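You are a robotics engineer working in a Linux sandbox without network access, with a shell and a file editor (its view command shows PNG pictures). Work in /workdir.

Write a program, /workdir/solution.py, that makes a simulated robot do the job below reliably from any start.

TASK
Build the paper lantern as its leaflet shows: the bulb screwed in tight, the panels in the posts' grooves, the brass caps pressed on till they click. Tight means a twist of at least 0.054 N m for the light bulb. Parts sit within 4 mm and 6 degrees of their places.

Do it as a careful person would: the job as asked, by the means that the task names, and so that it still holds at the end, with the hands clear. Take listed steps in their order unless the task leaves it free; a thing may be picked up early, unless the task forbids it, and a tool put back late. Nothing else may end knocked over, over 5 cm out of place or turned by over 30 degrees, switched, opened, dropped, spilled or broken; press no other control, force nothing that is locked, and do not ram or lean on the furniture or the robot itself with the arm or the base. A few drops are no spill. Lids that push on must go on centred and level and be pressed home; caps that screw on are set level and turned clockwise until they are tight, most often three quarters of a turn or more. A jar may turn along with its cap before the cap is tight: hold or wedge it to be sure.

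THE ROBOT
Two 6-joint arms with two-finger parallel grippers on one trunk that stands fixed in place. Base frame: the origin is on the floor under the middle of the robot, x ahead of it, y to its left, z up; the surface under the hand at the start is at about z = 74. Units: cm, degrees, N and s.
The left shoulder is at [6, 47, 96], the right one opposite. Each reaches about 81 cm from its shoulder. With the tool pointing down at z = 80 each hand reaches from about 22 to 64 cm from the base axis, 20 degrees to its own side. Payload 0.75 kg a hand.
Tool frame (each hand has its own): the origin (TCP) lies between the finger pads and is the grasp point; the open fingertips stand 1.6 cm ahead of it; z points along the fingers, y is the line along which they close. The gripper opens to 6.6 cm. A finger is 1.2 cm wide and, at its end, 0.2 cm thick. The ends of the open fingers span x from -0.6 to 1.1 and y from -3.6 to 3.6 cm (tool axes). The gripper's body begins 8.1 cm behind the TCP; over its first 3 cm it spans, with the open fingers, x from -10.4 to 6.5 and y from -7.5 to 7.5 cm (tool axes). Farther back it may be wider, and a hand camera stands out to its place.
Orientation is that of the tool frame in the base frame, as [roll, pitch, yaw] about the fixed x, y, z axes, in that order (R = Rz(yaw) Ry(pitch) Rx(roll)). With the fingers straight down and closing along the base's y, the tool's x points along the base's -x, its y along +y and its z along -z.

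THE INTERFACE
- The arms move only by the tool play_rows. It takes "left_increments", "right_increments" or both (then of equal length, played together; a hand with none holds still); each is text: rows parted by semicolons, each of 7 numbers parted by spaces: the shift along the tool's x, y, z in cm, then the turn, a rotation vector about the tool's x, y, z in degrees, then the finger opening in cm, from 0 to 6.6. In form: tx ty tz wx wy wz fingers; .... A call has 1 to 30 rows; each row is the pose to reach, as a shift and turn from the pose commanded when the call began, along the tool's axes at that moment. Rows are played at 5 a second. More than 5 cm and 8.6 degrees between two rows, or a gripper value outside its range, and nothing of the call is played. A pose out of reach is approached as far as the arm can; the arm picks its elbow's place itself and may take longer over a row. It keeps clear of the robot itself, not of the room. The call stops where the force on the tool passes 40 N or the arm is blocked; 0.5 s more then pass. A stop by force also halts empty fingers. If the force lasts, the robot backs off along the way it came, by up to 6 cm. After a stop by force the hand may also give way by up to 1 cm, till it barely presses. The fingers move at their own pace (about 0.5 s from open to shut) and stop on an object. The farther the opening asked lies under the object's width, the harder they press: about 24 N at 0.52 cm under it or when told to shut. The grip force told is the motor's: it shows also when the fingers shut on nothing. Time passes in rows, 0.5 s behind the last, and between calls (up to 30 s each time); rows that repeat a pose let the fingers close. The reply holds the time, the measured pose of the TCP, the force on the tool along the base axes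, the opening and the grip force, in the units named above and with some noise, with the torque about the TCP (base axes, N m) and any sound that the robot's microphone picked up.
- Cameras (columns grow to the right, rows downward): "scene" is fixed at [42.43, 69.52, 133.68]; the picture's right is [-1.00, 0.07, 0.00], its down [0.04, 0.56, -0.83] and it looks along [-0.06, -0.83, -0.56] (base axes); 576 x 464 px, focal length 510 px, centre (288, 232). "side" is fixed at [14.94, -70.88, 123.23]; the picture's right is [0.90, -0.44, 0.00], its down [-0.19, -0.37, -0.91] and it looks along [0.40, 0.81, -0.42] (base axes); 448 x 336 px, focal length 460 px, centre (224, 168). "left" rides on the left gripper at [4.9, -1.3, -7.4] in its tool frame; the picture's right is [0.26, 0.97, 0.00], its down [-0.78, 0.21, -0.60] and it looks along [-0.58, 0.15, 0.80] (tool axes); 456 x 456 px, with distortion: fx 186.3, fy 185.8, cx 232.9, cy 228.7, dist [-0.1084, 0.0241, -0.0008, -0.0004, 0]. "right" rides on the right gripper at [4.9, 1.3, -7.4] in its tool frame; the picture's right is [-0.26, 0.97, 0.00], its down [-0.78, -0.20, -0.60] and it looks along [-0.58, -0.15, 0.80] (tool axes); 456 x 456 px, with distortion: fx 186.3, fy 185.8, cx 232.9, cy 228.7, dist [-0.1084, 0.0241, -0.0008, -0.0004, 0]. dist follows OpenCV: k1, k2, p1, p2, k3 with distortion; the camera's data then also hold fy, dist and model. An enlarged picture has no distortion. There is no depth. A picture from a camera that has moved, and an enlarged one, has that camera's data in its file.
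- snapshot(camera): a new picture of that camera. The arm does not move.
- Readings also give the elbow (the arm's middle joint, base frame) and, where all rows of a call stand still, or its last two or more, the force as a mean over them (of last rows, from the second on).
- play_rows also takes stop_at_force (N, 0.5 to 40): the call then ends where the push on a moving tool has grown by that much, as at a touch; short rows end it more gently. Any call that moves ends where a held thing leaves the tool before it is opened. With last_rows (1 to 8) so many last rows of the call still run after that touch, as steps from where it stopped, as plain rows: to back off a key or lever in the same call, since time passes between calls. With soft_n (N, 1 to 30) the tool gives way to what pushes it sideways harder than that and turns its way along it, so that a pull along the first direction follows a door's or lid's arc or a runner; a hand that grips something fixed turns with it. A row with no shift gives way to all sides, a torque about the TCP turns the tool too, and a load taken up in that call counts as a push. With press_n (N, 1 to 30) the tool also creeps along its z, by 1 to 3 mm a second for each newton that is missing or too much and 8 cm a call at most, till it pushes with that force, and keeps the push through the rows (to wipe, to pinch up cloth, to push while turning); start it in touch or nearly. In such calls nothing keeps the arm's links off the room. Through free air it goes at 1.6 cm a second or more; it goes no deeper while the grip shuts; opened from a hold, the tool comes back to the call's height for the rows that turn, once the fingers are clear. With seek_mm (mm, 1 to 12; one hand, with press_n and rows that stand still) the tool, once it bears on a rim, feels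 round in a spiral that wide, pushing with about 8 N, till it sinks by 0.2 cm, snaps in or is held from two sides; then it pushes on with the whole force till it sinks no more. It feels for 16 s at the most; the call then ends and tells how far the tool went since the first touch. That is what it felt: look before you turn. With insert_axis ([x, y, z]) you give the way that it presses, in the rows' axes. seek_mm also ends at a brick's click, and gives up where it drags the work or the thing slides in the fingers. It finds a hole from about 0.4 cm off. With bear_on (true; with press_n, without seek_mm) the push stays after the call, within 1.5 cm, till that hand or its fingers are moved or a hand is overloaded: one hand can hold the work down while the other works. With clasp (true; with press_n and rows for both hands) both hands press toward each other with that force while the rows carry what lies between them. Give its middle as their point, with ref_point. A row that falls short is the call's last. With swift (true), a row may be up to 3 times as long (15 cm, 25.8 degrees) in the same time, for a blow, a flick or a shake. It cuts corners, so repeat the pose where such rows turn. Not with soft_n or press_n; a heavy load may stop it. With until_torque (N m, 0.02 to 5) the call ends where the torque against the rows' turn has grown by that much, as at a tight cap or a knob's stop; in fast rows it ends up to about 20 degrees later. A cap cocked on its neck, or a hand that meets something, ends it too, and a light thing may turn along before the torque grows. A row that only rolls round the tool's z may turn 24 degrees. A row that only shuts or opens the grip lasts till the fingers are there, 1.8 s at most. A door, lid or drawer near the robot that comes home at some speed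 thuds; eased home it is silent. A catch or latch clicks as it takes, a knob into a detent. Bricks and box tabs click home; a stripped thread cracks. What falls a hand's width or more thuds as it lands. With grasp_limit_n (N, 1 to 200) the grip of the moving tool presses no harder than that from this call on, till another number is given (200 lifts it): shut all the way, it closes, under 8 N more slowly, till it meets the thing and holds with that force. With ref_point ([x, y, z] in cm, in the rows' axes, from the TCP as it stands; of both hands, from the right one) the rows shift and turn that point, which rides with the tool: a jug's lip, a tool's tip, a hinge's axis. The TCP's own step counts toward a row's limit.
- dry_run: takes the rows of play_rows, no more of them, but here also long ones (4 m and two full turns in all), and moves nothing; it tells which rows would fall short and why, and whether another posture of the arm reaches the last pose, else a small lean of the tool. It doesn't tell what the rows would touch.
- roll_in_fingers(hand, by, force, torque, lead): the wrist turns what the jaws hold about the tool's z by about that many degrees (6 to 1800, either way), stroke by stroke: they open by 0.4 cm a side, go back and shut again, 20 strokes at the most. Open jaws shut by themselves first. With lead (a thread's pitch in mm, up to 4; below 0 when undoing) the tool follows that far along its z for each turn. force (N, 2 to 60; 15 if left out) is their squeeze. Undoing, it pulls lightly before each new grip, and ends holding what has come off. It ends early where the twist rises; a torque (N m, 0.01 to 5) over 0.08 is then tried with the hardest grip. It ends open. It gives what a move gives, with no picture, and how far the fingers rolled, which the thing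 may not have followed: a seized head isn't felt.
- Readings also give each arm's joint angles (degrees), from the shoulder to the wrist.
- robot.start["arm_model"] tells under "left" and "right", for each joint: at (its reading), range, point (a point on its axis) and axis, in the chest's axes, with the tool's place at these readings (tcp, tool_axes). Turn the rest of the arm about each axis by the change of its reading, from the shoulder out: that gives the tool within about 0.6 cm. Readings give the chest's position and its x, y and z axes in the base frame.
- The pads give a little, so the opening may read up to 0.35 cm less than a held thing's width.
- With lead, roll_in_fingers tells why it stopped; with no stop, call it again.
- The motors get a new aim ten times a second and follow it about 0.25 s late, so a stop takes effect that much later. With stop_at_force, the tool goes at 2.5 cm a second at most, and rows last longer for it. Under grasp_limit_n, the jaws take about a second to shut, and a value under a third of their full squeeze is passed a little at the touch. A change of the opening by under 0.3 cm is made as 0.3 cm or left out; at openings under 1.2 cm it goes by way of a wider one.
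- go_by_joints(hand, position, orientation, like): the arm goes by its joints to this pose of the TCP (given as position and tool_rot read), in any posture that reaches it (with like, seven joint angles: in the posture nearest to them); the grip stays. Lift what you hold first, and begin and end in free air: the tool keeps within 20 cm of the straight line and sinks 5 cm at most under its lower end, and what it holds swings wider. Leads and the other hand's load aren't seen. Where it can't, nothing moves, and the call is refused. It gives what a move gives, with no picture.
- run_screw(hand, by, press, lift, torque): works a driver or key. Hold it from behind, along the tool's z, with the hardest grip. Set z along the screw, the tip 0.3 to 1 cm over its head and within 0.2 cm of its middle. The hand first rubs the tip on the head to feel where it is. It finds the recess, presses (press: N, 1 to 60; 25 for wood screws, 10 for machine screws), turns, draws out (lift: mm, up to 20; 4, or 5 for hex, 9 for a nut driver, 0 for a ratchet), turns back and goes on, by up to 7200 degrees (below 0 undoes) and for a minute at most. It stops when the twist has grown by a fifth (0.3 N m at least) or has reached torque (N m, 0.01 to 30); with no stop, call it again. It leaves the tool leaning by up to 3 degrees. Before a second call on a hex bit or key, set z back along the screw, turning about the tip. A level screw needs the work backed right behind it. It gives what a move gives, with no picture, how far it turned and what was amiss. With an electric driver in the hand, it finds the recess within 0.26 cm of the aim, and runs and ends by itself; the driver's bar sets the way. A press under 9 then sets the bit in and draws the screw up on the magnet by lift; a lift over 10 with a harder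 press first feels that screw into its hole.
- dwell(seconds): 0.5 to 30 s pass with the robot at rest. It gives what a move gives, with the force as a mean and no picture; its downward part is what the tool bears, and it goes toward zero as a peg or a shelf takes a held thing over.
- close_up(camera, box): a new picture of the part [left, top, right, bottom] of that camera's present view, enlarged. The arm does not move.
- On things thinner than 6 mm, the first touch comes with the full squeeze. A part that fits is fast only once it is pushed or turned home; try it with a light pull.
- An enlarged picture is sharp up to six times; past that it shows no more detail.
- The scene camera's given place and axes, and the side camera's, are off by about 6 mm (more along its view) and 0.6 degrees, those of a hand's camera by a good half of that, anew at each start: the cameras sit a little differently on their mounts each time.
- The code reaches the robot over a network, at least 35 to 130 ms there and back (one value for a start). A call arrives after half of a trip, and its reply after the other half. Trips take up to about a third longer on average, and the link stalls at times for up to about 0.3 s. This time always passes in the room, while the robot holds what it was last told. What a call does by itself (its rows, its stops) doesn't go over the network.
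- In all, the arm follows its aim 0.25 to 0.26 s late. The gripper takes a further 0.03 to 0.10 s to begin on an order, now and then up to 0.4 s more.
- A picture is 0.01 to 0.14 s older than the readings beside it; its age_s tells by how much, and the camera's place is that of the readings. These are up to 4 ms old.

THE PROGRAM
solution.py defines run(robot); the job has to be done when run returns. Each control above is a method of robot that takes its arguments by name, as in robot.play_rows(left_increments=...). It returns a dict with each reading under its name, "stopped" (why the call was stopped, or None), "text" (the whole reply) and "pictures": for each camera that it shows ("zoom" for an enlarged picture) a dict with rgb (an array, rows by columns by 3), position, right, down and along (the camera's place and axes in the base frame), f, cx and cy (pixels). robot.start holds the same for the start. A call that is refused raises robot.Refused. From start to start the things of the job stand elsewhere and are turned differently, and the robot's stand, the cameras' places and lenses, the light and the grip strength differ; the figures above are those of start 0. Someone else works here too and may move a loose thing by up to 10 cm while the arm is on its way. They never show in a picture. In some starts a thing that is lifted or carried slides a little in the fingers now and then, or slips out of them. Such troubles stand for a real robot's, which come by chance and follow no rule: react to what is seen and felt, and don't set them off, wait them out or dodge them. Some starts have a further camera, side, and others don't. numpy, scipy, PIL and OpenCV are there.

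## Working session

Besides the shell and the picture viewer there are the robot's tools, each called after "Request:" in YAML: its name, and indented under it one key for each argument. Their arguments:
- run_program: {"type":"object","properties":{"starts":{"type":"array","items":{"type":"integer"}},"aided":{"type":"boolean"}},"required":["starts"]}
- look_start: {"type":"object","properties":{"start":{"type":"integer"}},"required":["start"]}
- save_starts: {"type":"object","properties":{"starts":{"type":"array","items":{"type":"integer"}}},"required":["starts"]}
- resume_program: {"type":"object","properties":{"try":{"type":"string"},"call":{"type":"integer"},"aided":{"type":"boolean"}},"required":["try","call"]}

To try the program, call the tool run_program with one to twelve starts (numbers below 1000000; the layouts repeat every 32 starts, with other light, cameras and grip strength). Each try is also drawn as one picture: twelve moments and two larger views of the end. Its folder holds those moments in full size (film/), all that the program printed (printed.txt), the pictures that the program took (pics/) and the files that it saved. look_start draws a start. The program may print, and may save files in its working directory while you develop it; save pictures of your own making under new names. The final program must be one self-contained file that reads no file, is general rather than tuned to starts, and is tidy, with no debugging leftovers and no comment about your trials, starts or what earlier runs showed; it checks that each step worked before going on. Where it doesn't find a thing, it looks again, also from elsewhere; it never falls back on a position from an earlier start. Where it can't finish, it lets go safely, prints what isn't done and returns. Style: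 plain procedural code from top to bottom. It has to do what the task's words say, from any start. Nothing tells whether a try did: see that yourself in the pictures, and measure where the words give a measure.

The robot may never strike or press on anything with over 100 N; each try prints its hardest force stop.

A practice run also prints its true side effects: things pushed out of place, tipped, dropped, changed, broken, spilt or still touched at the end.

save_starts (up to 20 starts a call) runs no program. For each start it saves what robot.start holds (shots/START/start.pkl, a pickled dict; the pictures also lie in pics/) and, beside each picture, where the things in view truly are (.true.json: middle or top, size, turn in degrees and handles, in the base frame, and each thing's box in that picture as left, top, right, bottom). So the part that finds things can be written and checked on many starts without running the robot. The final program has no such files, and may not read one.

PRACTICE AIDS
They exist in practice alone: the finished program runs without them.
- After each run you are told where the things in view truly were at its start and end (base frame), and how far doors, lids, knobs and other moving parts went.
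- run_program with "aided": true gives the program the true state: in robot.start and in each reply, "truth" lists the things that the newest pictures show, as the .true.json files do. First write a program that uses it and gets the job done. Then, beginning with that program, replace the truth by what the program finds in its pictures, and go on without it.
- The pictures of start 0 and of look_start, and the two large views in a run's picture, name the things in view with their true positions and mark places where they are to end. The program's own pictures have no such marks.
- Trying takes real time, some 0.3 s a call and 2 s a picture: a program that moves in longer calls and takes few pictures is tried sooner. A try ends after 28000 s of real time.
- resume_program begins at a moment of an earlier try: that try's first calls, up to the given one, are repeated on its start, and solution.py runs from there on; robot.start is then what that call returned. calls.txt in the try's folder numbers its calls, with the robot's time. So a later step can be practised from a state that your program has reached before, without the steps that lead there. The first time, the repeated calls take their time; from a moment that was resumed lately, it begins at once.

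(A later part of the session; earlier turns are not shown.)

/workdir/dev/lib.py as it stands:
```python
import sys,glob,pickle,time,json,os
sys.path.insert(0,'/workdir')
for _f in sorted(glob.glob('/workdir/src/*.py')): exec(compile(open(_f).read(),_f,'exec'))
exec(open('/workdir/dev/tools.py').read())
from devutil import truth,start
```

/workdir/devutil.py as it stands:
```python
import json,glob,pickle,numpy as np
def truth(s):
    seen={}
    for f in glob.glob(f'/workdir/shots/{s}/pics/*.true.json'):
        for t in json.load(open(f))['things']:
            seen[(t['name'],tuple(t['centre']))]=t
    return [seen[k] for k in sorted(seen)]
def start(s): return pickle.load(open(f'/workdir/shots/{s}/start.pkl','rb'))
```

```bash
cd /workdir && cat src/k_site.py src/l_job.py; cat dev/mock.py; cat mockall mockshow
```

```text
# ---------------------------------------------------------------- a site where the arms can build
# The base seldom lies where all its sides can be reached. It is too heavy for an outstretched arm to
# lift, so it is slid to a better site, once what is in the way has been moved.

HOPELESS = 100.0


def imagine_built(cell, site, kind):
    """The cell as it will be, with the base at a site, when the parts of a kind have their turn."""
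    trial = copy_of(cell)
    trial["poses"]["base"] = site
    for earlier in list(GOALS)[:list(GOALS).index(kind)]:
        for name, goals in zip(parts(cell, earlier), GOALS[earlier]):
            trial["poses"][name], trial["parents"][name] = goals[0], "base"
    return trial


def fitting_ease(cell, kind, sites, most):
    """For each site, how easily the posts or the panels get there, each to the seat that suits it."""
    names = parts(cell, kind)
    table = np.full((len(names), 4, len(sites)), -HOPELESS)
    for hand in HANDS:
        taking = np.array([ease_of_taking(cell, hand, name) for name in names])
        tried = np.where((taking >= np.sort(taking)[:, -60:-59]) | (most > 0), taking, -np.inf).max(0)
        for k, goals in enumerate(GOALS[kind]):
            goals = goals if most else goals[:2]
            costs = np.tile(drop_costs(goals), len(sites))[:, None]
            there = ease(cell, hand, names[0], (sites[:, None] @ goals).reshape(-1, 4, 4), "held", tried - costs, RISE[kind], most)
            there = there.reshape(len(sites), len(goals), -1).max(1) - np.where(np.isfinite(tried), tried, 0)
            table[:, k] = np.maximum(table[:, k], (taking[:, None] + there).max(2))
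    return np.max([table[range(len(names)), order].sum(0) for order in itertools.permutations(range(4), len(names))], 0)


def distances_to(bodies, sites):
    return gaps([(sites, SHAPES["base"]["boxes"])], box_list(bodies))


def body_of(cell, name):
    return [(pose_of(cell, name), shape_of(name)["boxes"])]


def loose_parts(cell):
    return [name for name in parts(cell, *RESTS) if cell["parents"][name] != "base"]


def fixed_bodies(cell):
    return cell["scenery"] + loose_bodies(cell, parts(cell, "base", *RESTS))


def base_path(cell, site):
    """Poses through which the base can slide to a site, clear of the racks and of as many loose parts as may be."""
    start, share = levelled(pose_of(cell, "base"), site[2, 3]), np.linspace(0, 1, 9)
    angle = wrap(heading(site[:3, 0]) - heading(start[:3, 0]), np.pi / 2)
    early, late = np.clip(2 * share, 0, 1), np.clip(2 * share - 1, 0, 1)
    bow, paths, costs = 1 - np.abs(1 - 2 * share), [], []
    for aside in [np.zeros(3), *(3.5 * turn_z(all_round(8))[:, :3, 0])]:
        for moving, turning in ((share, share), (late, early), (early, late))[:3 if abs(angle) > 8 * DEG else 1]:
            shifts = np.outer(moving, (site - start)[:3, 3] * (1, 1, 0)) + np.outer(bow, aside)
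            paths.append(shift(*shifts.T) @ start @ turn_z(turning * angle))
            costs.append(np.linalg.norm(np.diff(shifts, axis=0), axis=1).sum() / 5 + 0.5 * (moving is not share))
    for bodies, cost in [(fixed_bodies(cell), 100)] + [(body_of(cell, name), RELAY_COST) for name in loose_parts(cell)]:
        distances = distances_to(bodies, np.concatenate(paths)).reshape(len(paths), -1)
        needed = np.minimum(distances[:, [0, -1]].min(1) - 0.05, 1.0)
        costs += cost * (distances.min(1) < np.maximum(needed, 0)) - 0.3 * np.minimum(distances, 2).mean(1)
    return paths[np.argmin(costs)] if np.min(costs) < 50 else None


def sliding_grip(cell, path):
    """How many poses of a path the base can be slid through in one grip, and the ease, the hand and that grip.

    With the bulb in, the fingers have to pass under it.
    """
    options = []
    for hand in HANDS:
        before = ease_of_taking(cell, hand, "base")
        if cell["parents"]["bulb"] == "base" and not holder_of(cell, "base"):
            before[GRIPS["base"]["taken"][:, 2, 2] < -np.cos(50 * DEG)] = -np.inf
        scores = np.minimum.accumulate(ease(cell, hand, "base", path, "taken", before, 0.5))
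        options += [(k + 1, row.max(), hand, np.argmax(row)) for k, row in enumerate(scores) if k and row.max() > -np.inf]
    return max(options, key=lambda option: option[0] + option[1] / 3, default=(0, -np.inf, None, None))


def best_taking(cell, name):
    return max(ease_of_taking(cell, hand, name).max() for hand in HANDS)


def in_the_way(cell, path):
    """The loose parts that lie on the base's path, or that could no longer be taken with the lantern at its end."""
    names = []
    for name in loose_parts(cell):
        distances = distances_to(body_of(cell, name), path)
        if distances[-1] < 1.3 or distances.min() < min(0.6, distances[0] - 0.1) or (
                best_taking(imagine_built(cell, path[-1], kind_of(name)), name) < min(-6, best_taking(cell, name) - 2)):
            names.append(name)
    return names


def best_clearing(cell, name, path):
    """The best move that takes a part off the base's path."""
    kept_free = dict(cell, reserved=[(pose, np.array([block(7.5, 7.5, 0, 3)])) for pose in path[::2]]
                     + [(path[-1], np.array([block(9, 9, 0, 20)], float))])
    goals = path[-1] @ np.concatenate(GOALS[kind_of(name)])
    return best_relay(kept_free, name, goals, imagine_built(cell, path[-1], kind_of(name)))


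def wall_eases(cell, site):
    for kind in ("panel", "post"):
        yield fitting_ease(imagine_built(cell, site, kind), kind, site[None], 1200)[0]


def site_eases(cell, site, stuck):
    """The eases of all that is to be done with the lantern at a site. Those that are soon worked out come first."""
    for name in stuck:
        yield best_taking(imagine_built(cell, site, kind_of(name)), name) / 2
    clear, path = copy_of(cell), base_path(cell, site)
    yield -10 * HOPELESS * (path is None)
    if path is None:
        return
    for name in in_the_way(cell, path):
        yield best_clearing(cell, name, path)[0] if name == "frame" else best_taking(cell, name) - RELAY_COST
        del clear["poses"][name]
    for name in set(parts(clear, *RESTS)) - set(stuck):
        yield best_taking(imagine_built(clear, site, kind_of(name)), name) / 2
    if not np.allclose(site, pose_of(cell, "base")):
        yield -RELAY_COST - np.linalg.norm((path[-1] - path[0])[:3, 3]) / 8 - HOPELESS * (sliding_grip(clear, path)[0] < 3)
    over = site @ shift(0, 0, BULB_TIGHT + 6.5)
    yield -HOPELESS * (max(free_stroke(imagine_built(clear, site, "bulb"), hand, over)[0] for hand in HANDS) < 50 * DEG)
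    yield from wall_eases(clear, site)


def likely_sites(cell):
    """The sites at which the base has room, with a rough ease for each."""
    sites = (shift(*table_spots(cell, 1.5).T)[:, None] @ turn_z(all_round(6, np.pi / 2))).reshape(-1, 4, 4)
    nearest = apply(inverse(pose_of(cell, "racks")) @ sites, np.c_[7 * CORNERS, np.zeros(4)])[..., 0].min(1)
    sites = np.r_[[pose_of(cell, "base")], sites[(nearest > TABLE_EDGE) & (distances_to(fixed_bodies(cell), sites) > 0.9)]]
    upright = (sites @ shift(0, 0, BULB_TIGHT + 5.5))[:, None] @ tool_turn(all_round(3), 0)
    scores = np.max([reach_ease(cell, hand, upright, 1, 35 * DEG).max(1) for hand in HANDS], 0)
    sites, scores = sites[np.isfinite(scores)], scores[np.isfinite(scores)]
    for name in parts(cell, *RESTS):
        cost = 20 if name == "frame" else RELAY_COST if best_taking(cell, name) > -np.inf else HOPELESS
        scores -= cost * np.clip((3 - distances_to(body_of(cell, name), sites)) / 2, 0, 1)
    unbuilt = imagine_built(cell, shift(0, 0, -50), "panel")
    scores += np.concatenate([fitting_ease(unbuilt, "panel", sites[k:k + 200], 0) for k in range(0, len(sites), 200)])
    return sites, scores + RELAY_COST * np.isclose(sites, pose_of(cell, "base")).all((1, 2))


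def choose_site(cell):
    """Tries the likely sites, those unlike the ones tried before first, till no better one is to be expected."""
    sites, scores = likely_sites(cell)
    stuck = [name for name in parts(cell, *RESTS) if best_taking(cell, name) < -LAST_RESORT]
    best, best_ease, likeness = pose_of(cell, "base"), -10 * HOPELESS, np.zeros(len(sites))
    for count in range(min(len(sites), 300)):
        k = np.argmax(scores - likeness)
        if scores.max() - 7 < best_ease or count > max(14, -best_ease):
            break
        total = 0
        for term in site_eases(cell, sites[k], stuck):
            total += max(term, -10 * HOPELESS if term > -np.inf else -HOPELESS)
            if total < best_ease:
                break
        if total > best_ease:
            best, best_ease = sites[k], total
        turns = np.abs(wrap(heading(sites[:, :3, 0]) - heading(sites[k, :3, 0]), np.pi / 2))
        likeness = np.maximum(likeness, 6 * (np.linalg.norm(sites[:, :2, 3] - sites[k, :2, 3], axis=1) + 10 * turns < 4))
        scores[k] = -np.inf
    return best


def clear_path(cell, path):
    for _ in range(16):
        locate_lost(cell)
        names = [name for name in parts(cell, *GOALS) if holder_of(cell, name)] or in_the_way(cell, path)
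        if not names:
            return
        (score, hand, grip, place), name = max(((best_clearing(cell, name, path), name) for name in names),
                                               key=lambda move: move[0][0])
        if holder_of(cell, name):
            insist(score > -np.inf, f"there is no place for {name}")
            put_down(cell, hand, place)
        elif score > -np.inf:
            pick_up(cell, hand, name, grip)
        else:
            return


def path_length(path):
    """How far a corner of the base is from where the path would bring it."""
    return np.linalg.norm(apply(path[-1], FRAME_HOLES) - apply(path[0], FRAME_HOLES), axis=1).max()


def watch_base(cell, against):
    loosen(cell, "base", doubt((0.15, 0.15, 0.1), (1, 1, 7)))
    return sharpen(cell, "base", against, FRAME_HOLES, 0.1, ["base"], rounds=2)["base"] or find_turned(cell)


def slide_base(cell, path):
    """Takes the base by its socket and draws it along a path. The hand bears its weight, or it would not turn."""
    count, _, hand, grip = sliding_grip(cell, path)
    take_hold(cell, hand, "base", grip)
    make_room(cell, hand, posture(shoulder(cell, hand), tool_for(cell, hand, path[:count])))
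    ease_in(cell, hand, (path[0], 0 * Z))
    site, pull = path[-1], np.zeros(3)
    for _ in range(7):
        path = base_path(cell, site) if watch_base(cell, hand) else None
        count = 0 if path is None or path_length(path) < 0.5 else sliding_grip(cell, path)[0]
        if count < 2:
            break
        if path_length(path) > 7:
            count = min(count, max(5, sum(path_length([path[0], place]) < 5 for place in path)))
        path = path[1:count]
        if ease_in(cell, hand, *[(shift(*pull) @ place, 0 * Z) for place in path])["stopped"]:
            break
        pull = np.clip(pull / 2 + (path[-1] - pose_of(cell, "base"))[:3, 3] * (0.7, 0.7, 0), -1.5, 1.5)
    place = levelled(pose_of(cell, "base"), site[2, 3])
    ease_in(cell, hand, (place, -WEIGHT["base"] * Z))
    let_go(cell, hand, place, resting_doubt("base", place, 0.4, 4))
    if not (sharpen(cell, "base", None, FRAME_HOLES, 0.05, ["base"], rounds=3)["base"] or find_turned(cell)):
        lose(cell, "base")


def set_base(cell, site):
    """Brings the base to the site, or as near to it as a few grips do, and makes room round it."""
    for _ in range(4):
        locate_lost(cell)
        path = base_path(cell, site)
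        if path is None or path_length(path) < 0.9:
            break
        clear_path(cell, path)
        if np.allclose(path[0], pose_of(cell, "base"), atol=0.3) and sliding_grip(cell, path)[0] > 1:
            slide_base(cell, path)
    locate_lost(cell)
    clear_path(cell, levelled(pose_of(cell, "base"), site[2, 3])[None])


def keep_site(cell, site):
    """Brings the base back to its site if it has shifted to a much worse one."""
    here = levelled(pose_of(cell, "base"), site[2, 3])
    set_base(cell, site if sum(wall_eases(cell, here)) < sum(wall_eases(cell, site)) - 2 * RELAY_COST else here)


# ---------------------------------------------------------------- the job

SETTERS = {"bulb": set_bulb, "post": set_post, "panel": set_panel, "frame": set_top_frame, "cap": set_cap}


def park(cell):
    for hand in HANDS:
        travel(cell, hand, PARKED[hand], opening=None if cell["arms"][hand]["holds"] else 6.6)


def find(cell, names):
    missing = find_parts(cell, [name for name in names if name not in cell["poses"]])
    insist(not missing, " and ".join(missing) + " not found")


def survey(cell):
    """Finds the kit, and learns from the base where the hands and the cameras really are."""
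    persist(cell, find, ["base"])
    for camera in fixed_cameras(cell):
        look(cell, camera, ["base"], round_about(corners_of(cell, "base"), 3))
    persist(cell, find, ["racks"])
    set_scenery(cell)
    fill_racks(cell)
    for hand in HANDS:
        persist(cell, calibrate, hand)
        travel(cell, hand, PARKED[hand])
    persist(cell, locate_racks)
    persist(cell, read_grooves)
    park(cell)
    persist(cell, check_places, ["base"])
    check_cameras(cell)
    persist(cell, find, KIT)


def relay_guess(cell, names, goals):
    """For each part and seat, a guess at the ease by way of the table. It is harder where the hand has to change."""
    loose, kind = as_if_loose(cell, names[0]), kind_of(names[0])
    taking = np.array([[ease_of_taking(cell, hand, name).max() for hand in HANDS] for name in names])
    setting = np.array([[ease(loose, hand, names[0], places, "held", -GRIPS[kind]["cost"], RISE[kind]).max() for hand in HANDS]
                        for places in goals])
    return (taking[:, None, :, None] + setting[:, None] - RELAY_COST * (5 - 3 * np.eye(2))).max((2, 3))


def next_pair(cell, kind):
    """Which part to fit next and where, so that the others can still be fitted; seats far from the arms come first."""
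    names = [name for name in KIT if kind_of(name) == kind and name not in cell["fitted"].values()]
    seats = [k for k in range(len(GOALS[kind])) if (kind, k) not in cell["fitted"]]
    for name in names:
        if cell["parents"][name] not in (None, "racks"):
            return name, cell["bound for"]
    goals = [seat(cell, GOALS[kind][k]) for k in seats]
    moves = [[best_move(cell, name, places, drop_costs(places), RISE[kind]) for places in goals] for name in names]
    eases = np.array([[max(move[0], -50) for move in row] for row in moves])
    if kind in RESTS and len(seats) > 1:
        eases = np.maximum(eases, relay_guess(cell, names, goals))
    order = max(itertools.permutations(range(len(seats))), key=lambda order: eases[range(len(names)), order].sum())
    n, k = max(enumerate(order), key=lambda pair: eases[pair] / 3 + (kind == "post") * np.linalg.norm(
        goals[pair[1]][0, :2, 3] - SHOULDER[moves[pair[0]][pair[1]][1]][:2, 3]))
    cell["bound for"] = seats[k]
    return names[n], seats[k]


def is_seated(cell, name, k):
    """Looks whether a part that has been let go of is at its seat. If it seems not to be, a hand looks again."""
    kind, parent, left_at = kind_of(name), cell["parents"][name], cell["poses"][name]
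    for helper, tolerance in ((None, 0.1), (nearest_free_hand(cell, name), 0.04)):
        if helper:
            set_frame(cell, name, left_at, doubt(0.25, 2), parent)
        seen = sharpen(cell, name, parent, shape_of(name)["boxes"][0], tolerance, [parent, name], helper)[name]
        place = on_frame(cell, GOALS[kind][k][0]) if kind == "cap" else seat(cell, GOALS[kind][k][0])
        offset = inverse(place) @ pose_of(cell, name)
        aside, above = np.hypot(*offset[:2, 3]), abs(offset[2, 3])
        if seen and aside < (0.6 if kind in LYING else 0.4) and above < (0.6 if helper or kind in LYING else 0.3) and (
                offset[2, 2] > np.cos(10 * DEG)):
            return True
    if not seen:
        lose(cell, name)
    return False


def fit_next(cell, kind):
    locate_lost(cell)
    name, k = next_pair(cell, kind)
    SETTERS[kind](cell, name, k)
    insist(is_seated(cell, name, k), f"{name} is not at its seat")
    cell["fitted"][kind, k] = name


def back_off(cell):
    """Opens empty hands and takes the hands out of close quarters."""
    for hand in HANDS:
        arm, tool = cell["arms"][hand], pose_of(cell, hand)
        if gaps(arm_at(cell, hand, joints(cell, hand)[None]), room(cell))[0] < 1:
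            if not arm["holds"]:
                set_fingers(cell, hand, min(6.6, max(arm["opening"], arm["width"] + 1.2)))
            go_straight(cell, hand, shift(0, 0, 2) @ tool if arm["holds"] else tool @ shift(0, 0, -3))


def put_back(cell, kinds):
    """Puts a part of these kinds that a hand holds back where it came from."""
    for hand in HANDS:
        name = cell["arms"][hand]["holds"]
        if name and kind_of(name) in kinds:
            pose, parent = cell["rested"][name]
            put_down(cell, hand, pose_of(cell, parent) @ pose)


def persist(cell, step, *arguments):
    """Does a step, and begins it again where it meets trouble. Gives what the step gives."""
    for attempt in range(7):
        try:
            if attempt:
                back_off(cell)
            if attempt in (2, 4):
                put_back(cell, RESTS)
            return step(cell, *arguments)
        except (RuntimeError, cell["robot"].Refused) as trouble:
            print(f"Trouble: {trouble}.")
    raise RuntimeError("a step has failed again and again")


def build(cell, done):
    for hand in HANDS:
        restate_aim(cell, hand)
    set_scenery(cell)
    park(cell)
    survey(cell)
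    site = choose_site(cell)
    persist(cell, set_base, site)
    for kind, seats in GOALS.items():
        for _ in seats:
            persist(cell, fit_next, kind)
            if kind == "cap":
                persist(cell, press_caps)
        if kind == "bulb":
            persist(cell, screw_bulb)
            persist(cell, keep_site, site)
        if kind == "frame":
            cell["snaps"] = 0
        if kind == "cap":
            park(cell)
            if cell["snaps"] < len(seats):
                persist(cell, press_caps)
        done.append(kind)


def run(robot):
    cell, done = start_cell(robot), []
    for stage, arguments in ((build, [done]), (put_back, [SHAPES]), (back_off, []), (park, [])):
        try:
            stage(cell, *arguments)
        except (RuntimeError, robot.Refused) as trouble:
            print(f"Stopped: {trouble}.")
    left = [kind for kind in GOALS if kind not in done]
    print("Not done: " + ", ".join(left) + "." if left else "The lantern is built.")
# kinematic mock: ideal joints and perception; tests the planning of the whole job
exec(open('/workdir/dev/lib.py').read())
V=os.environ.get('V')
def lean_of(T): return round(np.arccos(min(1,-T[2,2]))/DEG*(1 if T[2,0]<=0 else -1)),round(heading(T[:3,2])/DEG)
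LOG=[];ST={}
def restate_aim(cell,hand): cell['arms'][hand].update(trim=np.zeros(6),way=np.zeros(6),goal=joints(cell,hand),aim=joints(cell,hand))
def follow(cell,hand,way,pace=3,hold=0,opening=None,**k):
    arm=cell['arms'][hand];way=finely(way,.7)
    if opening is not None: arm['width']=arm['opening']=opening
    lim=np.minimum(way-(JOINT_RANGE[0]-DEG*np.array([10,10,8,10,8,8])),JOINT_RANGE[1]+DEG*np.array([10,3,5,10,5,8])-way)
    if lim.min()<0: LOG.append('LIMIT j%d %.0f'%(np.argmin(lim.min(0))+1,lim.min()/DEG))
    b=arm_bodies(hand,link_poses(shoulder(cell,hand),way),arm['width'])
    g=gaps(b[:-2],room(cell,more=arm_at(cell,OTHER[hand],joints(cell,OTHER[hand])))).min()
    if g<.3: LOG.append('CLOSE %.1f in %s'%(g,sys._getframe(3).f_code.co_name))
    ST['len']=ST.get('len',0)+np.linalg.norm(np.diff(way,axis=0)*JOINT_REACH,axis=1).sum()
    arm['read']=way[-1];arm['goal']=arm['aim']=way[-1];return {'stopped':None}
def give(*a): return np.zeros(6)
def play(cell,hand,aims,opening=None,**k):
    arm=cell['arms'][hand]
    if opening is not None: arm['opening']=opening;arm['width']=opening or (3.3 if sys._getframe(2).f_code.co_name=='screw_bulb' else arm['width']-1.3 if arm['width']>2 else .4)
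    return {hand+'_ft_torque':[0,0,.2],'stopped':None}
def sharpen(cell,name,against,points,tol,names,*a,**k): return dict.fromkeys(names,.8)
def point_doubt(*a): return 0
def check_places(*a): pass
def survey(cell): put_truth(cell,ST['truth'])
_pu=take_hold
def take_hold(cell,hand,name,g):
    LOG.append('%s:%s%s%s'%(hand[0].upper(),name,lean_of(pose_of(cell,name)@GRIPS[kind_of(name)]['taken'][g]),'*'*int(ease_of_taking(cell,hand,name)[g]<-15)));_pu(cell,hand,name,g)
_lg=let_go
def let_go(cell,hand,pose,c,parent=None):
    LOG[-1]+='>%s%s'%('' if parent else '[%.0f,%.0f]'%tuple(pose[:2,3]),lean_of(pose_of(cell,hand)));_lg(cell,hand,pose,c,parent)
_push=push
def push(cell,hand,s,*a,**k):
    cell['snaps']+=s[-1][1][2]<-7;return _push(cell,hand,s,*a,**k)
def cap_gap(*a): return 0
def turn_bulb(cell,hand,stroke):
    cell['poses']['bulb']=shift(0,0,BULB_TIGHT);cell['arms'][hand]['width']=5.4
    if os.environ.get('TURN'):
        T=cell['poses']['base'];cell['poses']['base']=shift(-.5,-1.5,0)@T@turn_z(-25*DEG)
    return True
_is=is_seated
def is_seated(cell,name,k): return True
_cs=choose_site
def choose_site(cell):
    t=time.time();s=_cs(cell);LOG.append('SITE (%.1f,%.1f|%.0f) %.1f t%.0f'%(*s[:2,3],heading(s[:3,0])/DEG,sum(site_eases(cell,s,[])),time.time()-t));return s
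_fs=screw_bulb
def screw_bulb(cell):
    over=shift(*apply(pose_of(cell,'bulb'),(0,0,5.7)));LOG.append('stroke %d'%(max(free_stroke(cell,h,over)[0] for h in HANDS)/DEG));_fs(cell)
_print=print
def print(*a): LOG.append('!! '+' '.join(map(str,a)))
if __name__=='__main__':
  for s in map(int,sys.argv[1:]):
    LOG.clear();ST.clear();ST['truth']=truth(s);t=time.time()
    try: run(Fake(start(s)))
    except Exception:
        import traceback;LOG.append('CRASH '+' / '.join(traceback.format_exc().splitlines()[-4:])[-300:])
    _print(s,'t%.0f len%.0f'%(time.time()-t,ST['len']),' '.join(l.replace(', ',',') for l in LOG if V or l[1]!=':' or '[' in l),flush=True)
#!/bin/bash
# mockall a b c ... : runs the mock on two cores
cd /workdir; printf '%s\n' "$@" | V=1 OMP_NUM_THREADS=1 xargs -P2 -n1 python3 dev/mock.py 2>&1 | sed -E 's/(!! Trouble: [^.]*\. )\1+/\1x /g' | sort -n
#!/bin/bash
sed -E 's/[LR]:(post|panel|cap|frame|bulb) ?[0-9]?\([-0-9,]*\)>\([-0-9,]*\) //g' "$@" | cut -c1-${W:-480} | head -20
```

```bash
cd /workdir && grep -n "^def lift\|^def lower_onto\|\blift\b" solution.py | head -20; time ./mockall 10 5 > /tmp/mock_a.txt; ./mockshow /tmp/mock_a.txt
```

```text
746:        cell["arms"][hand] = {"read": read, "aim": read, "opening": 6.6, "holds": None, "lift": 0}
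904:    return q - joints(cell, hand) + arm["read"] + lag + arm["trim"] + give(cell, hand, links, arm["lift"] * Z)
922:            name, arm["holds"], arm["lift"] = arm["holds"], None, 0
1768:def lift_for(cell, name):
1883:    cell["arms"][hand].update(holds=name, lift=WEIGHT.get(name, 0))
1893:def lift(cell, hand, rise):
1902:    lift(cell, hand, rise)
1910:    arm.update(holds=None, lift=0)
1963:def lower_onto(cell, hand, place):
1973:    ease_in(cell, hand, (place, -(1 + cell["arms"][hand]["lift"]) * Z))
1995:    lift(cell, hand, LIFT)
2127:    The hand bears down while it turns; otherwise the thread would lift the base and turn it along.
2444:# lift, so it is slid to a better site, once what is in the way has been moved.
2916:        a=cell['arms'][h];a.setdefault('lift',0)
5 t81 len3402 SITE (45.5,8.5|0) -26.9 t17 L:base(0,-156)>[46,8](0,159) R:bulb(42,44)>[35,1](42,119) stroke 180 L:cap 4(50,-53)*>(-40,-105) !! The lantern is built.
10 t185 len4272 SITE (33.0,-9.0|30) -37.9 t80 R:bulb(-1,96)>[55,-32](-1,60) R:cap 3(0,99)>[36,-24](0,16) R:base(30,65)>[33,-9](30,90) stroke 170 R:cap 3(0,-90)>[51,-21](0,-154) L:cap 2(20,-162)>[51,3](20,0) L:cap 1(0,-16)>[41,2](0,124) !! The lantern is built.
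real	3m5.843s
user	4m15.755s
sys	0m9.096s
```

```bash
cd /workdir && cat src/e_motion.py src/f_looking.py
```

```text
# ---------------------------------------------------------------- keeping clear of things

FAR = 6.0
GROUND = [(np.eye(4), np.array([((20, -120, 60), (120, 120, TABLE - 0.01))])),
          (np.eye(4), np.array([((-30, -70, 70), (18.5, 70, 84))]))]


def box_list(bodies):
    """The poses of the middles of all the bodies' boxes, and their half sizes."""
    return (np.concatenate([pose[..., None, :, :] @ shift(*boxes.mean(1).T) for pose, boxes in bodies], -3),
            np.concatenate([(boxes[:, 1] - boxes[:, 0]) / 2 for _, boxes in bodies]))


def gaps(moving, fixed, far=FAR):
    """For each of the moving bodies' stacked poses, their distance from the fixed boxes (by separating axes)."""
    (a, half_a), (b, half_b) = box_list(moving), fixed
    local = ((a[:, :, None, None, :3, 3] - b[:, None, :3, 3]) @ b[:, :3, :3])[..., 0, :]
    rough = np.linalg.norm(np.maximum(np.abs(local) - half_b, 0), axis=-1) - np.linalg.norm(half_a, axis=1)[:, None]
    n, k, m = np.nonzero(rough < far)
    own = np.swapaxes(a[n, k, :3, :3], 1, 2) @ b[m, :3, :3]
    square = np.broadcast_to(np.eye(3), own.shape)
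    axes = unit(np.concatenate([square, own, np.cross(square[:, :, None], own[:, None] + 1e-7).reshape(-1, 9, 3)], 1))
    apart = (np.abs(axes @ local[n, k, m, :, None]) - np.abs(axes) @ half_b[m, :, None]
             - np.abs(axes @ np.swapaxes(own, 1, 2)) @ half_a[k, :, None])
    result = np.full(len(a), far)
    np.minimum.at(result, n, apart.max(1)[:, 0])
    return result


def grown(bodies, margin):
    return [(pose, boxes + np.array([[-margin], [margin]])) for pose, boxes in bodies]


def holder_of(cell, name):
    while name is not None and name not in HANDS:
        name = cell["parents"][name]
    return name


def arm_at(cell, hand, q, opening=None):
    """The bodies of an arm at these joint angles, with the part that it holds."""
    arm, links = cell["arms"][hand], link_poses(shoulder(cell, hand), q)
    bodies = arm_bodies(hand, links, arm["width"] if opening is None else opening)
    return bodies + [(links[6] @ cell["poses"][name], shape_of(name)["boxes"]) for name in [arm["holds"]] if name]


def loose_bodies(cell, without=()):
    return [(pose_of(cell, name), shape_of(name)["boxes"]) for name in parts(cell)
            if name not in without and cell["parents"][name] not in without and not holder_of(cell, name)]


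def room(cell, without=(), more=()):
    """The boxes of everything but the arms."""
    return box_list(GROUND + cell["scenery"] + cell["ceiling"] + loose_bodies(cell, without) + list(more))


def other_arm(cell, hand):
    return grown(arm_at(cell, OTHER[hand], joints(cell, OTHER[hand])), 2.0)


# ---------------------------------------------------------------- finding a way

JOINT_REACH = np.array([45, 45, 35, 20, 22, 12])


def finely(way, step=1.0):
    """More postures along a way through the joints' space, so that no part of the arm goes far between two."""
    way = np.asarray(way)
    along = np.r_[0, np.cumsum(np.linalg.norm(np.diff(way, axis=0) * JOINT_REACH, axis=1) + 1e-6)]
    places = np.union1d(along, np.arange(0, along[-1], step))
    return np.stack([np.interp(places, along, joint) for joint in way.T], 1)


def straight_way(cell, hand, start, end):
    count = int(np.linalg.norm(start[:3, 3] - end[:3, 3]) / 0.7) + 3
    return posture(shoulder(cell, hand), between(start, end, np.linspace(0, 1, count)))


def find_way(cell, hand, goal, margin, fixed):
    """Postures that lead to the goal with a margin, which may be less near tight ends. None if there are none."""
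    base, rng = shoulder(cell, hand), cell["random"]
    ends = np.array([joints(cell, hand), goal])
    tools = forward(base, ends)
    tight = gaps(arm_at(cell, hand, ends), fixed)

    def clear(qs):
        from_ends = np.linalg.norm((qs[:, None] - ends) * JOINT_REACH, axis=2)
        needed = np.minimum(margin, (tight - 0.15 + 0.1 * from_ends).min(1))
        return gaps(arm_at(cell, hand, qs), fixed, margin + 0.1) >= needed

    if clear(finely(ends, 1.5)).all():
        return ends
    beside = [shift(0, 0, up) @ tools @ shift(0, 0, -back) for up in (0, 3, 7, 12, 18) for back in (0, 3, 8)][1:]
    around = (ends[0] + rng.uniform(size=(90, 1)) * (ends[1] - ends[0])
              + DEG * rng.normal((0, -18, 0, 0, 0, 0), (14, 14, 18, 20, 22, 22), (90, 6)))
    nodes = np.concatenate([posture(base, np.concatenate(beside)), around])
    nodes = np.concatenate([ends, nodes[(joint_room(nodes) > -8 * DEG) & clear(nodes)]])
    cost = np.linalg.norm((nodes[:, None] - nodes) * JOINT_REACH, axis=2) + 4
    checked = set()
    for _ in range(500):
        before = dijkstra(cost, indices=0, return_predecessors=True)[1]
        if before[1] < 0:
            break
        route = [1]
        while route[0]:
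            route.insert(0, before[route[0]])
        for a, b in zip(route, route[1:]):
            if (a, b) not in checked and not clear(finely(nodes[[a, b]], 1.5)).all():
                cost[a, b] = cost[b, a] = np.inf
                break
            checked.add((a, b))
        else:
            return nodes[route]
    return None


# ---------------------------------------------------------------- moving
# A joint trails its command: by its friction, in the direction that it last turned, and by what it
# sags. Both grow with the lever of the hand's weight. What is left over is learned on the spot as a trim.

FRICTION = DEG * np.array([[0.11, 0.03, 0.2, 0.17, 0.22, 0.12], [0, 0.016, 0.0075, 0, 0, 0]])
SAG = DEG * np.array([[0, 0.18, 0, 0, 0, 0], [0, 0.027, 0.013, 0.06, 0.03, 0]])
STIFFNESS = np.array([43, 265, 227, 10.4, 37, 10.4]) * 100
PARKED = {"left": DEG * np.array([-55, -45, 105, 0, 100, 0]), "right": DEG * np.array([55, -45, 105, 0, 100, 0])}


def torques(links, point, force):
    return np.r_[force, np.cross(point, force)] @ joint_twists(links)


def give(cell, hand, links, force):
    """How far the joints give way when the hand exerts a force at the foot of what it holds, or at its tips."""
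    held = cell["arms"][hand]["holds"]
    return torques(links, apply(links[6], cell["poses"][held][:3, 3] if held else TIPS), force) / STIFFNESS


def aim_for(cell, hand, q):
    """The command that brings an arm to a true posture."""
    arm, links = cell["arms"][hand], link_poses(shoulder(cell, hand), q)
    levers = torques(links, apply(links[6], (0, 0, -12)), Z)
    lag = arm["way"] * (FRICTION[0] + FRICTION[1] * np.abs(levers)) + SAG[0] + SAG[1] * levers
    return q - joints(cell, hand) + arm["read"] + lag + arm["trim"] + give(cell, hand, links, arm["lift"] * Z)


def play(cell, hand, aims, opening=None, **options):
    """Sends rows that command these joint angles. Gives the robot's last reply."""
    arm = cell["arms"][hand]
    if opening is not None:
        arm["opening"] = opening
    for first in range(0, len(aims), 30):
        chunk = aims[first:first + 30]
        steps = inverse(forward(SHOULDER[hand], arm["aim"])) @ forward(SHOULDER[hand], chunk)
        rows = [np.r_[to_twist(step) / (1, 1, 1, DEG, DEG, DEG), arm["opening"]] for step in steps]
        text = "; ".join(" ".join(f"{value:.4f}" for value in row) for row in rows)
        reply = note(cell, cell["robot"].play_rows(**{hand + "_increments": text}, **options))
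        arm["aim"] = chunk[-1]
        if reply["stopped"]:
            restate_aim(cell, hand)
        if arm["holds"] and arm["width"] < 0.2:
            name, arm["holds"], arm["lift"] = arm["holds"], None, 0
            lose(cell, name)
            raise RuntimeError(f"{name} is no longer in the hand")
        if reply["stopped"]:
            break
    return reply


def restate_aim(cell, hand):
    """After the robot has moved or stopped by itself, commands the pose at which the hand is."""
    arm = cell["arms"][hand]
    arm.update(trim=np.zeros(6), way=np.zeros(6), goal=joints(cell, hand))
    arm["aim"] = aim_for(cell, hand, arm["goal"])
    tool = forward(SHOULDER[hand], arm["aim"])
    angles = np.insert(arm["aim"] * JOINT_SIGN[hand] / DEG, 2, 0)
    try:
        note(cell, cell["robot"].go_by_joints(hand=hand, position=tool[:3, 3].tolist(), like=angles.tolist(),
                                              orientation=Rotation.from_matrix(tool[:3, :3]).as_euler("xyz", True).tolist()))
    except cell["robot"].Refused:
        pass


def follow(cell, hand, way, pace=3.0, hold=0, **options):
    """Moves along a way of true postures, by about pace cm a row. Gives the robot's last reply."""
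    arm = cell["arms"][hand]
    way = finely(way, 0.5)
    aims, arm["goal"] = [arm["aim"]], way[-1]
    for before, q in zip(way, way[1:]):
        arm["way"] = np.clip(arm["way"] + (q - before) / (0.05 * DEG), -1, 1)
        arm["trim"] = arm["trim"] * np.exp(-np.abs(q - before).max() / (30 * DEG))
        aims.append(aim_for(cell, hand, q))
    tools = forward(SHOULDER[hand], np.array(aims))
    steps = np.abs(np.diff(aims, axis=0)).max(1) / (2.0 * DEG)
    for k, step in enumerate(inverse(tools[:-1]) @ tools[1:]):
        twist = to_twist(step)
        steps[k] = max(steps[k], np.linalg.norm(twist[:3]), np.linalg.norm(twist[3:]) / (1.8 * DEG)) + 1e-9
    along = np.r_[0, np.cumsum(steps)]
    count = int(along[-1] / pace) + 1
    share = np.arange(1, count + 1) / count
    places = np.r_[share - 0.5 * np.sin(2 * np.pi * share) / (2 * np.pi), np.ones(hold)] * along[-1]
    return play(cell, hand, np.stack([np.interp(places, along, joint) for joint in np.array(aims).T], 1), **options)


def go_straight(cell, hand, pose, pace=1.5, **options):
    return follow(cell, hand, straight_way(cell, hand, pose_of(cell, hand), pose), pace, **options)


def push(cell, hand, steps, pace=0.8, **options):
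    """Goes on from the last goal through tool poses, each with a force that the hand exerts if it is held there."""
    qs = [posture(shoulder(cell, hand), tool) for tool, _ in steps]
    way = [q + give(cell, hand, link_poses(shoulder(cell, hand), q), force) for q, (_, force) in zip(qs, steps)]
    return follow(cell, hand, [cell["arms"][hand]["goal"]] + way, pace, **options)


def settle(cell, hand, pose, tolerance=0.2, point=(0, 0, 0), tries=4):
    """Brings a point of the tool, in free air, to where it is with the tool at this pose."""
    arm, goal = cell["arms"][hand], posture(shoulder(cell, hand), pose)
    go_straight(cell, hand, pose, 1.2)
    for _ in range(tries):
        if np.linalg.norm(apply(pose_of(cell, hand), point) - apply(pose, point)) < tolerance:
            break
        miss = goal - joints(cell, hand)
        arm["trim"] = arm["trim"] + np.clip(0.5 * miss, -0.5 * DEG, 0.5 * DEG)
        follow(cell, hand, [joints(cell, hand), goal], 1.5)


def set_fingers(cell, hand, opening, **options):
    return play(cell, hand, np.array([cell["arms"][hand]["aim"]] * 3), opening, **options)


def travel(cell, hand, goal, pace=3.0, **options):
    """Goes to a posture round all that is known. Tells whether the hand got there."""
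    for margin in (2.5, 1.6, 1.0):
        way = find_way(cell, hand, goal, margin, room(cell, more=other_arm(cell, hand)))
        if way is not None:
            return not follow(cell, hand, way, pace * min(1, margin / 2), **options)["stopped"]
    return False


def make_room(cell, hand, postures):
    """Parks the other arm if this one, on its way through these postures, would come near it."""
    way = finely(np.concatenate([[joints(cell, hand)], postures]), 4.0)
    if gaps(arm_at(cell, hand, way), box_list(other_arm(cell, hand))).min() < 3:
        travel(cell, OTHER[hand], PARKED[OTHER[hand]])


# ---------------------------------------------------------------- measuring parts in pictures

LEAST_QUALITY = 0.42


def screens(cell, camera, name):
    """The bodies that may hide a part from a camera."""
    bodies = [(pose_of(cell, other), shape_of(other)["boxes"]) for other in parts(cell) if other != name]
    for hand in HANDS:
        links = link_poses(shoulder(cell, hand), joints(cell, hand))
        if camera == hand + " camera":
            bodies += finger_bodies(links[6], cell["arms"][hand]["width"], np.arange(0, 9.1, 0.75))
        else:
            bodies += arm_bodies(hand, links, cell["arms"][hand]["width"])
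    return bodies + GROUND + cell["scenery"][:2]


def sighting(cell, camera, name):
    """A part's pose before a camera, its sensitivity and covariance, and the screens in the part's axes."""
    pose, rows = relation(cell, camera, name)
    back = inverse(pose_of(cell, name))
    return (pose, rows, rows @ cell["doubt"] @ rows.T + PICTURE_DOUBT,
            [(back @ body, boxes) for body, boxes in screens(cell, camera, name)])


def measure(cell, view, name, leeway=None, least_count=0):
    """Improves all estimates by a part's edges in a picture. Gives the match's quality, None if it is hidden.

    Where the match is poor, the part may have moved within the leeway (a covariance).
    """
    pose, rows, spread, hiding = sighting(cell, view["camera"], name)
    shape = PLAIN_POST if name in cell["unread"] else shape_of(name)
    fit = match_shape(view, shape, pose, spread, hiding)
    if fit is None or fit["count"] < least_count:
        return None
    if fit["quality"] < 0.55 and leeway is not None:
        wider = match_shape(view, shape, pose, spread + leeway, hiding)
        if wider and wider["count"] > (220 if name == "base" else 60) and wider["quality"] > max(0.5, fit["quality"] + 0.15):
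            loosen(cell, name, leeway)
            fit, spread = wider, spread + leeway
    if fit["quality"] < LEAST_QUALITY - 0.1 * (name == "racks") or fit["surprise"] > 35:
        return 0.0
    absorb(cell, rows, spread, fit["information"], fit["twist"])
    return fit["quality"]


def slide_doubt(cell, name, shifts, turns_deg):
    """How a held part may move between the pads. One that is held by its ends may also tilt."""
    tilt = 1.2 + 6 * (abs(cell["poses"][name][1, 2]) > 0.7)
    return doubt((shifts, 0.03, shifts), (tilt, turns_deg, tilt), inverse(cell["poses"][name]))


def resting_doubt(name, pose, shifts, turn_deg):
    """How a part may move on the table."""
    middle = shift(*corners_of_shape(shape_of(name), pose).mean(0))
    return doubt((shifts, shifts, 0.02), (0.1, 0.1, turn_deg), inverse(pose) @ middle) + doubt(0.03, 2) * (kind_of(name) in LYING)


def leeway_of(cell, name):
    """How a part may have moved unnoticed."""
    if cell["parents"][name] in HANDS:
        return slide_doubt(cell, name, 0.7, 8)
    if cell["parents"][name] is None:
        return resting_doubt(name, pose_of(cell, name), 0.7, 7)
    return doubt(0.1, 2)


def zoom_box(cell, camera, points):
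    """The box of a camera's picture that shows the points, or as many of them as it can."""
    lens = cell["lenses"][camera]
    pixels = np.clip(to_pixels(lens, apply(inverse(pose_of(cell, camera)), points)), 0, lens["size"])
    low, high = pixels.min(0), pixels.max(0)
    half = lens["size"] / 2 * np.clip(((high - low) / lens["size"]).max(), 1 / 6, 1)
    middle = np.clip((low + high) / 2, half, lens["size"] - half)
    return np.round(np.r_[middle - half, middle + half]).astype(int)


def round_about(points, radius):
    return (np.reshape(points, (-1, 1, 3)) + radius * np.r_[np.eye(3), -np.eye(3)]).reshape(-1, 3)


def corners_of_shape(shape, pose):
    return apply(pose, list(itertools.product(*zip(shape["boxes"].min((0, 1)), shape["boxes"].max((0, 1))))))


def corners_of(cell, name):
    return corners_of_shape(shape_of(name), pose_of(cell, name))


def take_view(cell, camera, points):
    """An enlarged picture of the place where these points are."""
    reply = listen(cell, cell["robot"].close_up(camera=camera.split()[0], box=zoom_box(cell, camera, points).tolist()))
    return make_view(camera, reply["pictures"]["zoom"])


def look(cell, camera, names, points):
    """Measures the parts in one picture of the points. Gives each part's quality."""
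    view = take_view(cell, camera, points)
    return {name: measure(cell, view, name, leeway_of(cell, name)) for name in names}


# ---------------------------------------------------------------- choosing where to look from

def imagine_view(cell, camera, points):
    lens, box = cell["lenses"][camera], zoom_box(cell, camera, points)
    scale = lens["size"][0] / (box[2] - box[0])
    return dict(lens, focal=lens["focal"] * scale, centre=(lens["centre"] - box[:2]) * scale)


def imagine_look(cell, camera, names, points):
    """Lessens the doubts as a picture would. Gives the number of edge samples of each part."""
    view, counts = imagine_view(cell, camera, points), []
    for name in names:
        pose, rows, spread, hiding = sighting(cell, camera, name)
        samples = edge_samples(view, shape_of(name), pose, hiding)
        counts.append(len(samples[0]))
        if counts[-1] >= 30:
            _, normals, motion = sample_motion(view, pose, *samples[:2])
            slopes = (normals[:, None] @ motion)[:, 0]
            absorb(cell, rows, spread, 0.4 * slopes.T @ (slopes / sample_variance(view, pose, samples)[:, None]))
    return counts


def viewpoints(cell, hand, point, distances, margin, keep_off=(), count=40):
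    """Postures, well clear of everything, in which the hand's camera has a point in sight."""
    rng, n = cell["random"], 2500
    mount, base = cell["poses"][hand + " camera"], shoulder(cell, hand)
    azimuth = heading(point - base[:3, 3]) + rng.normal(0, 50 * DEG, n)
    tools = (tool_turn(azimuth, rng.uniform(-25, 60, n) * DEG) @ turn_x(rng.normal(0, 20 * DEG, n))
             @ turn_z(rng.normal(0, 25 * DEG, n)))
    sight = unit(np.c_[rng.uniform(-0.5, 0.5, n), rng.uniform(-0.55, 0.25, n), np.ones(n)])
    target = apply(mount, sight * rng.uniform(*distances, (n, 1)))
    tools[:, :3, 3] = point - (tools[:, :3, :3] @ target[:, :, None])[..., 0]
    qs = posture(base, tools)
    qs = qs[joint_room(qs) > 3 * DEG][:10 * count]
    if len(qs) == 0:
        return qs
    fixed = room(cell, more=other_arm(cell, hand) + list(keep_off))
    return qs[gaps(arm_at(cell, hand, qs), fixed, margin + 0.1) > margin][:count]


def imagine_at(cell, hand, q):
    trial = copy_of(cell)
    set_reading(trial, hand, q - joints(cell, hand) + cell["arms"][hand]["read"])
    return trial


def joint_travel(cell, hand, q):
    return np.linalg.norm((q - joints(cell, hand)) * JOINT_REACH, axis=-1)


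def go_look(cell, hand, q):
    return travel(cell, hand, q, hold=1, opening=6.6)


def calibrate(cell, hand):
    """Looks at the base from very different postures, till the hand's true pose follows from its joints."""
    camera, done = hand + " camera", 0
    for _ in range(14):
        qs = viewpoints(cell, hand, apply(pose_of(cell, "base"), (0, 0, 3)), (20, 42), 5.5 if done < 3 else 4, count=120)
        gains = []
        for q in qs:
            trial = imagine_at(cell, hand, q)
            spread = sighting(trial, camera, "base")[2]
            shown = imagine_look(trial, camera, ["base"], corners_of(cell, "base"))[0]
            gains.append(np.linalg.slogdet(spread)[1] - np.linalg.slogdet(sighting(trial, camera, "base")[2])[1]
                         - 20 * (shown < 400) - joint_travel(cell, hand, q) / (6 if done < 2 else 60))
        if len(qs) and go_look(cell, hand, qs[np.argmax(gains)]):
            check_places(cell, ["base"] * (done < 4))
            border = 1 + 2 * point_doubt(cell, camera, "base", [(0, 0, 0)])
            seen = look(cell, camera, ["base"], round_about(corners_of(cell, "base"), border))["base"]
            done += bool(seen)
            check_places(cell, ["base"] * (not seen))
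        if done == 8:
            return
    insist(done > 4, f"the {hand} hand does not see the base")


def sharpen(cell, name, against, points, tolerance, names, helper=None, keep_off=(), rounds=4):
    """Looks at the named parts till some points of one are known well against another frame.

    The helper is a hand that may go elsewhere to look. Gives each part's best quality, None if it was hidden.
    """
    qualities, used = dict.fromkeys(names), set()
    for done in range(rounds):
        before = point_doubt(cell, against, name, points)
        if qualities[name] is not None and before < tolerance:
            break
        shown = round_about(np.concatenate([corners_of(cell, part) for part in names]), 0.6)
        options = [(camera, None) for camera in cell["lenses"] if camera not in used]
        if helper:
            middle = apply(pose_of(cell, name), points).mean(0)
            options += [(helper + " camera", q) for q in viewpoints(cell, helper, middle, (14, 34), 3, keep_off, 20)]
        worth = []
        for camera, q in options:
            trial = copy_of(cell) if q is None else imagine_at(cell, helper, q)
            count = imagine_look(trial, camera, names, shown)[names.index(name)]
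            gain = np.log(max(before, 0.8 * tolerance) / max(point_doubt(trial, against, name, points), 0.8 * tolerance))
            effort = 0 if q is None else 0.15 + joint_travel(cell, helper, q) / 400
            worth.append(gain + 0.4 * min(count / 150, 1) * (count >= 30 and qualities[name] is None) - effort)
        if not options or (done and max(worth) < 0.05):
            break
        camera, q = options[np.argmax(worth)]
        if q is None or go_look(cell, helper, q):
            used.add(camera)
            for part, quality in look(cell, camera, names, shown).items():
                qualities[part] = quality if qualities[part] is None else max(qualities[part], quality or 0)
    return qualities
```

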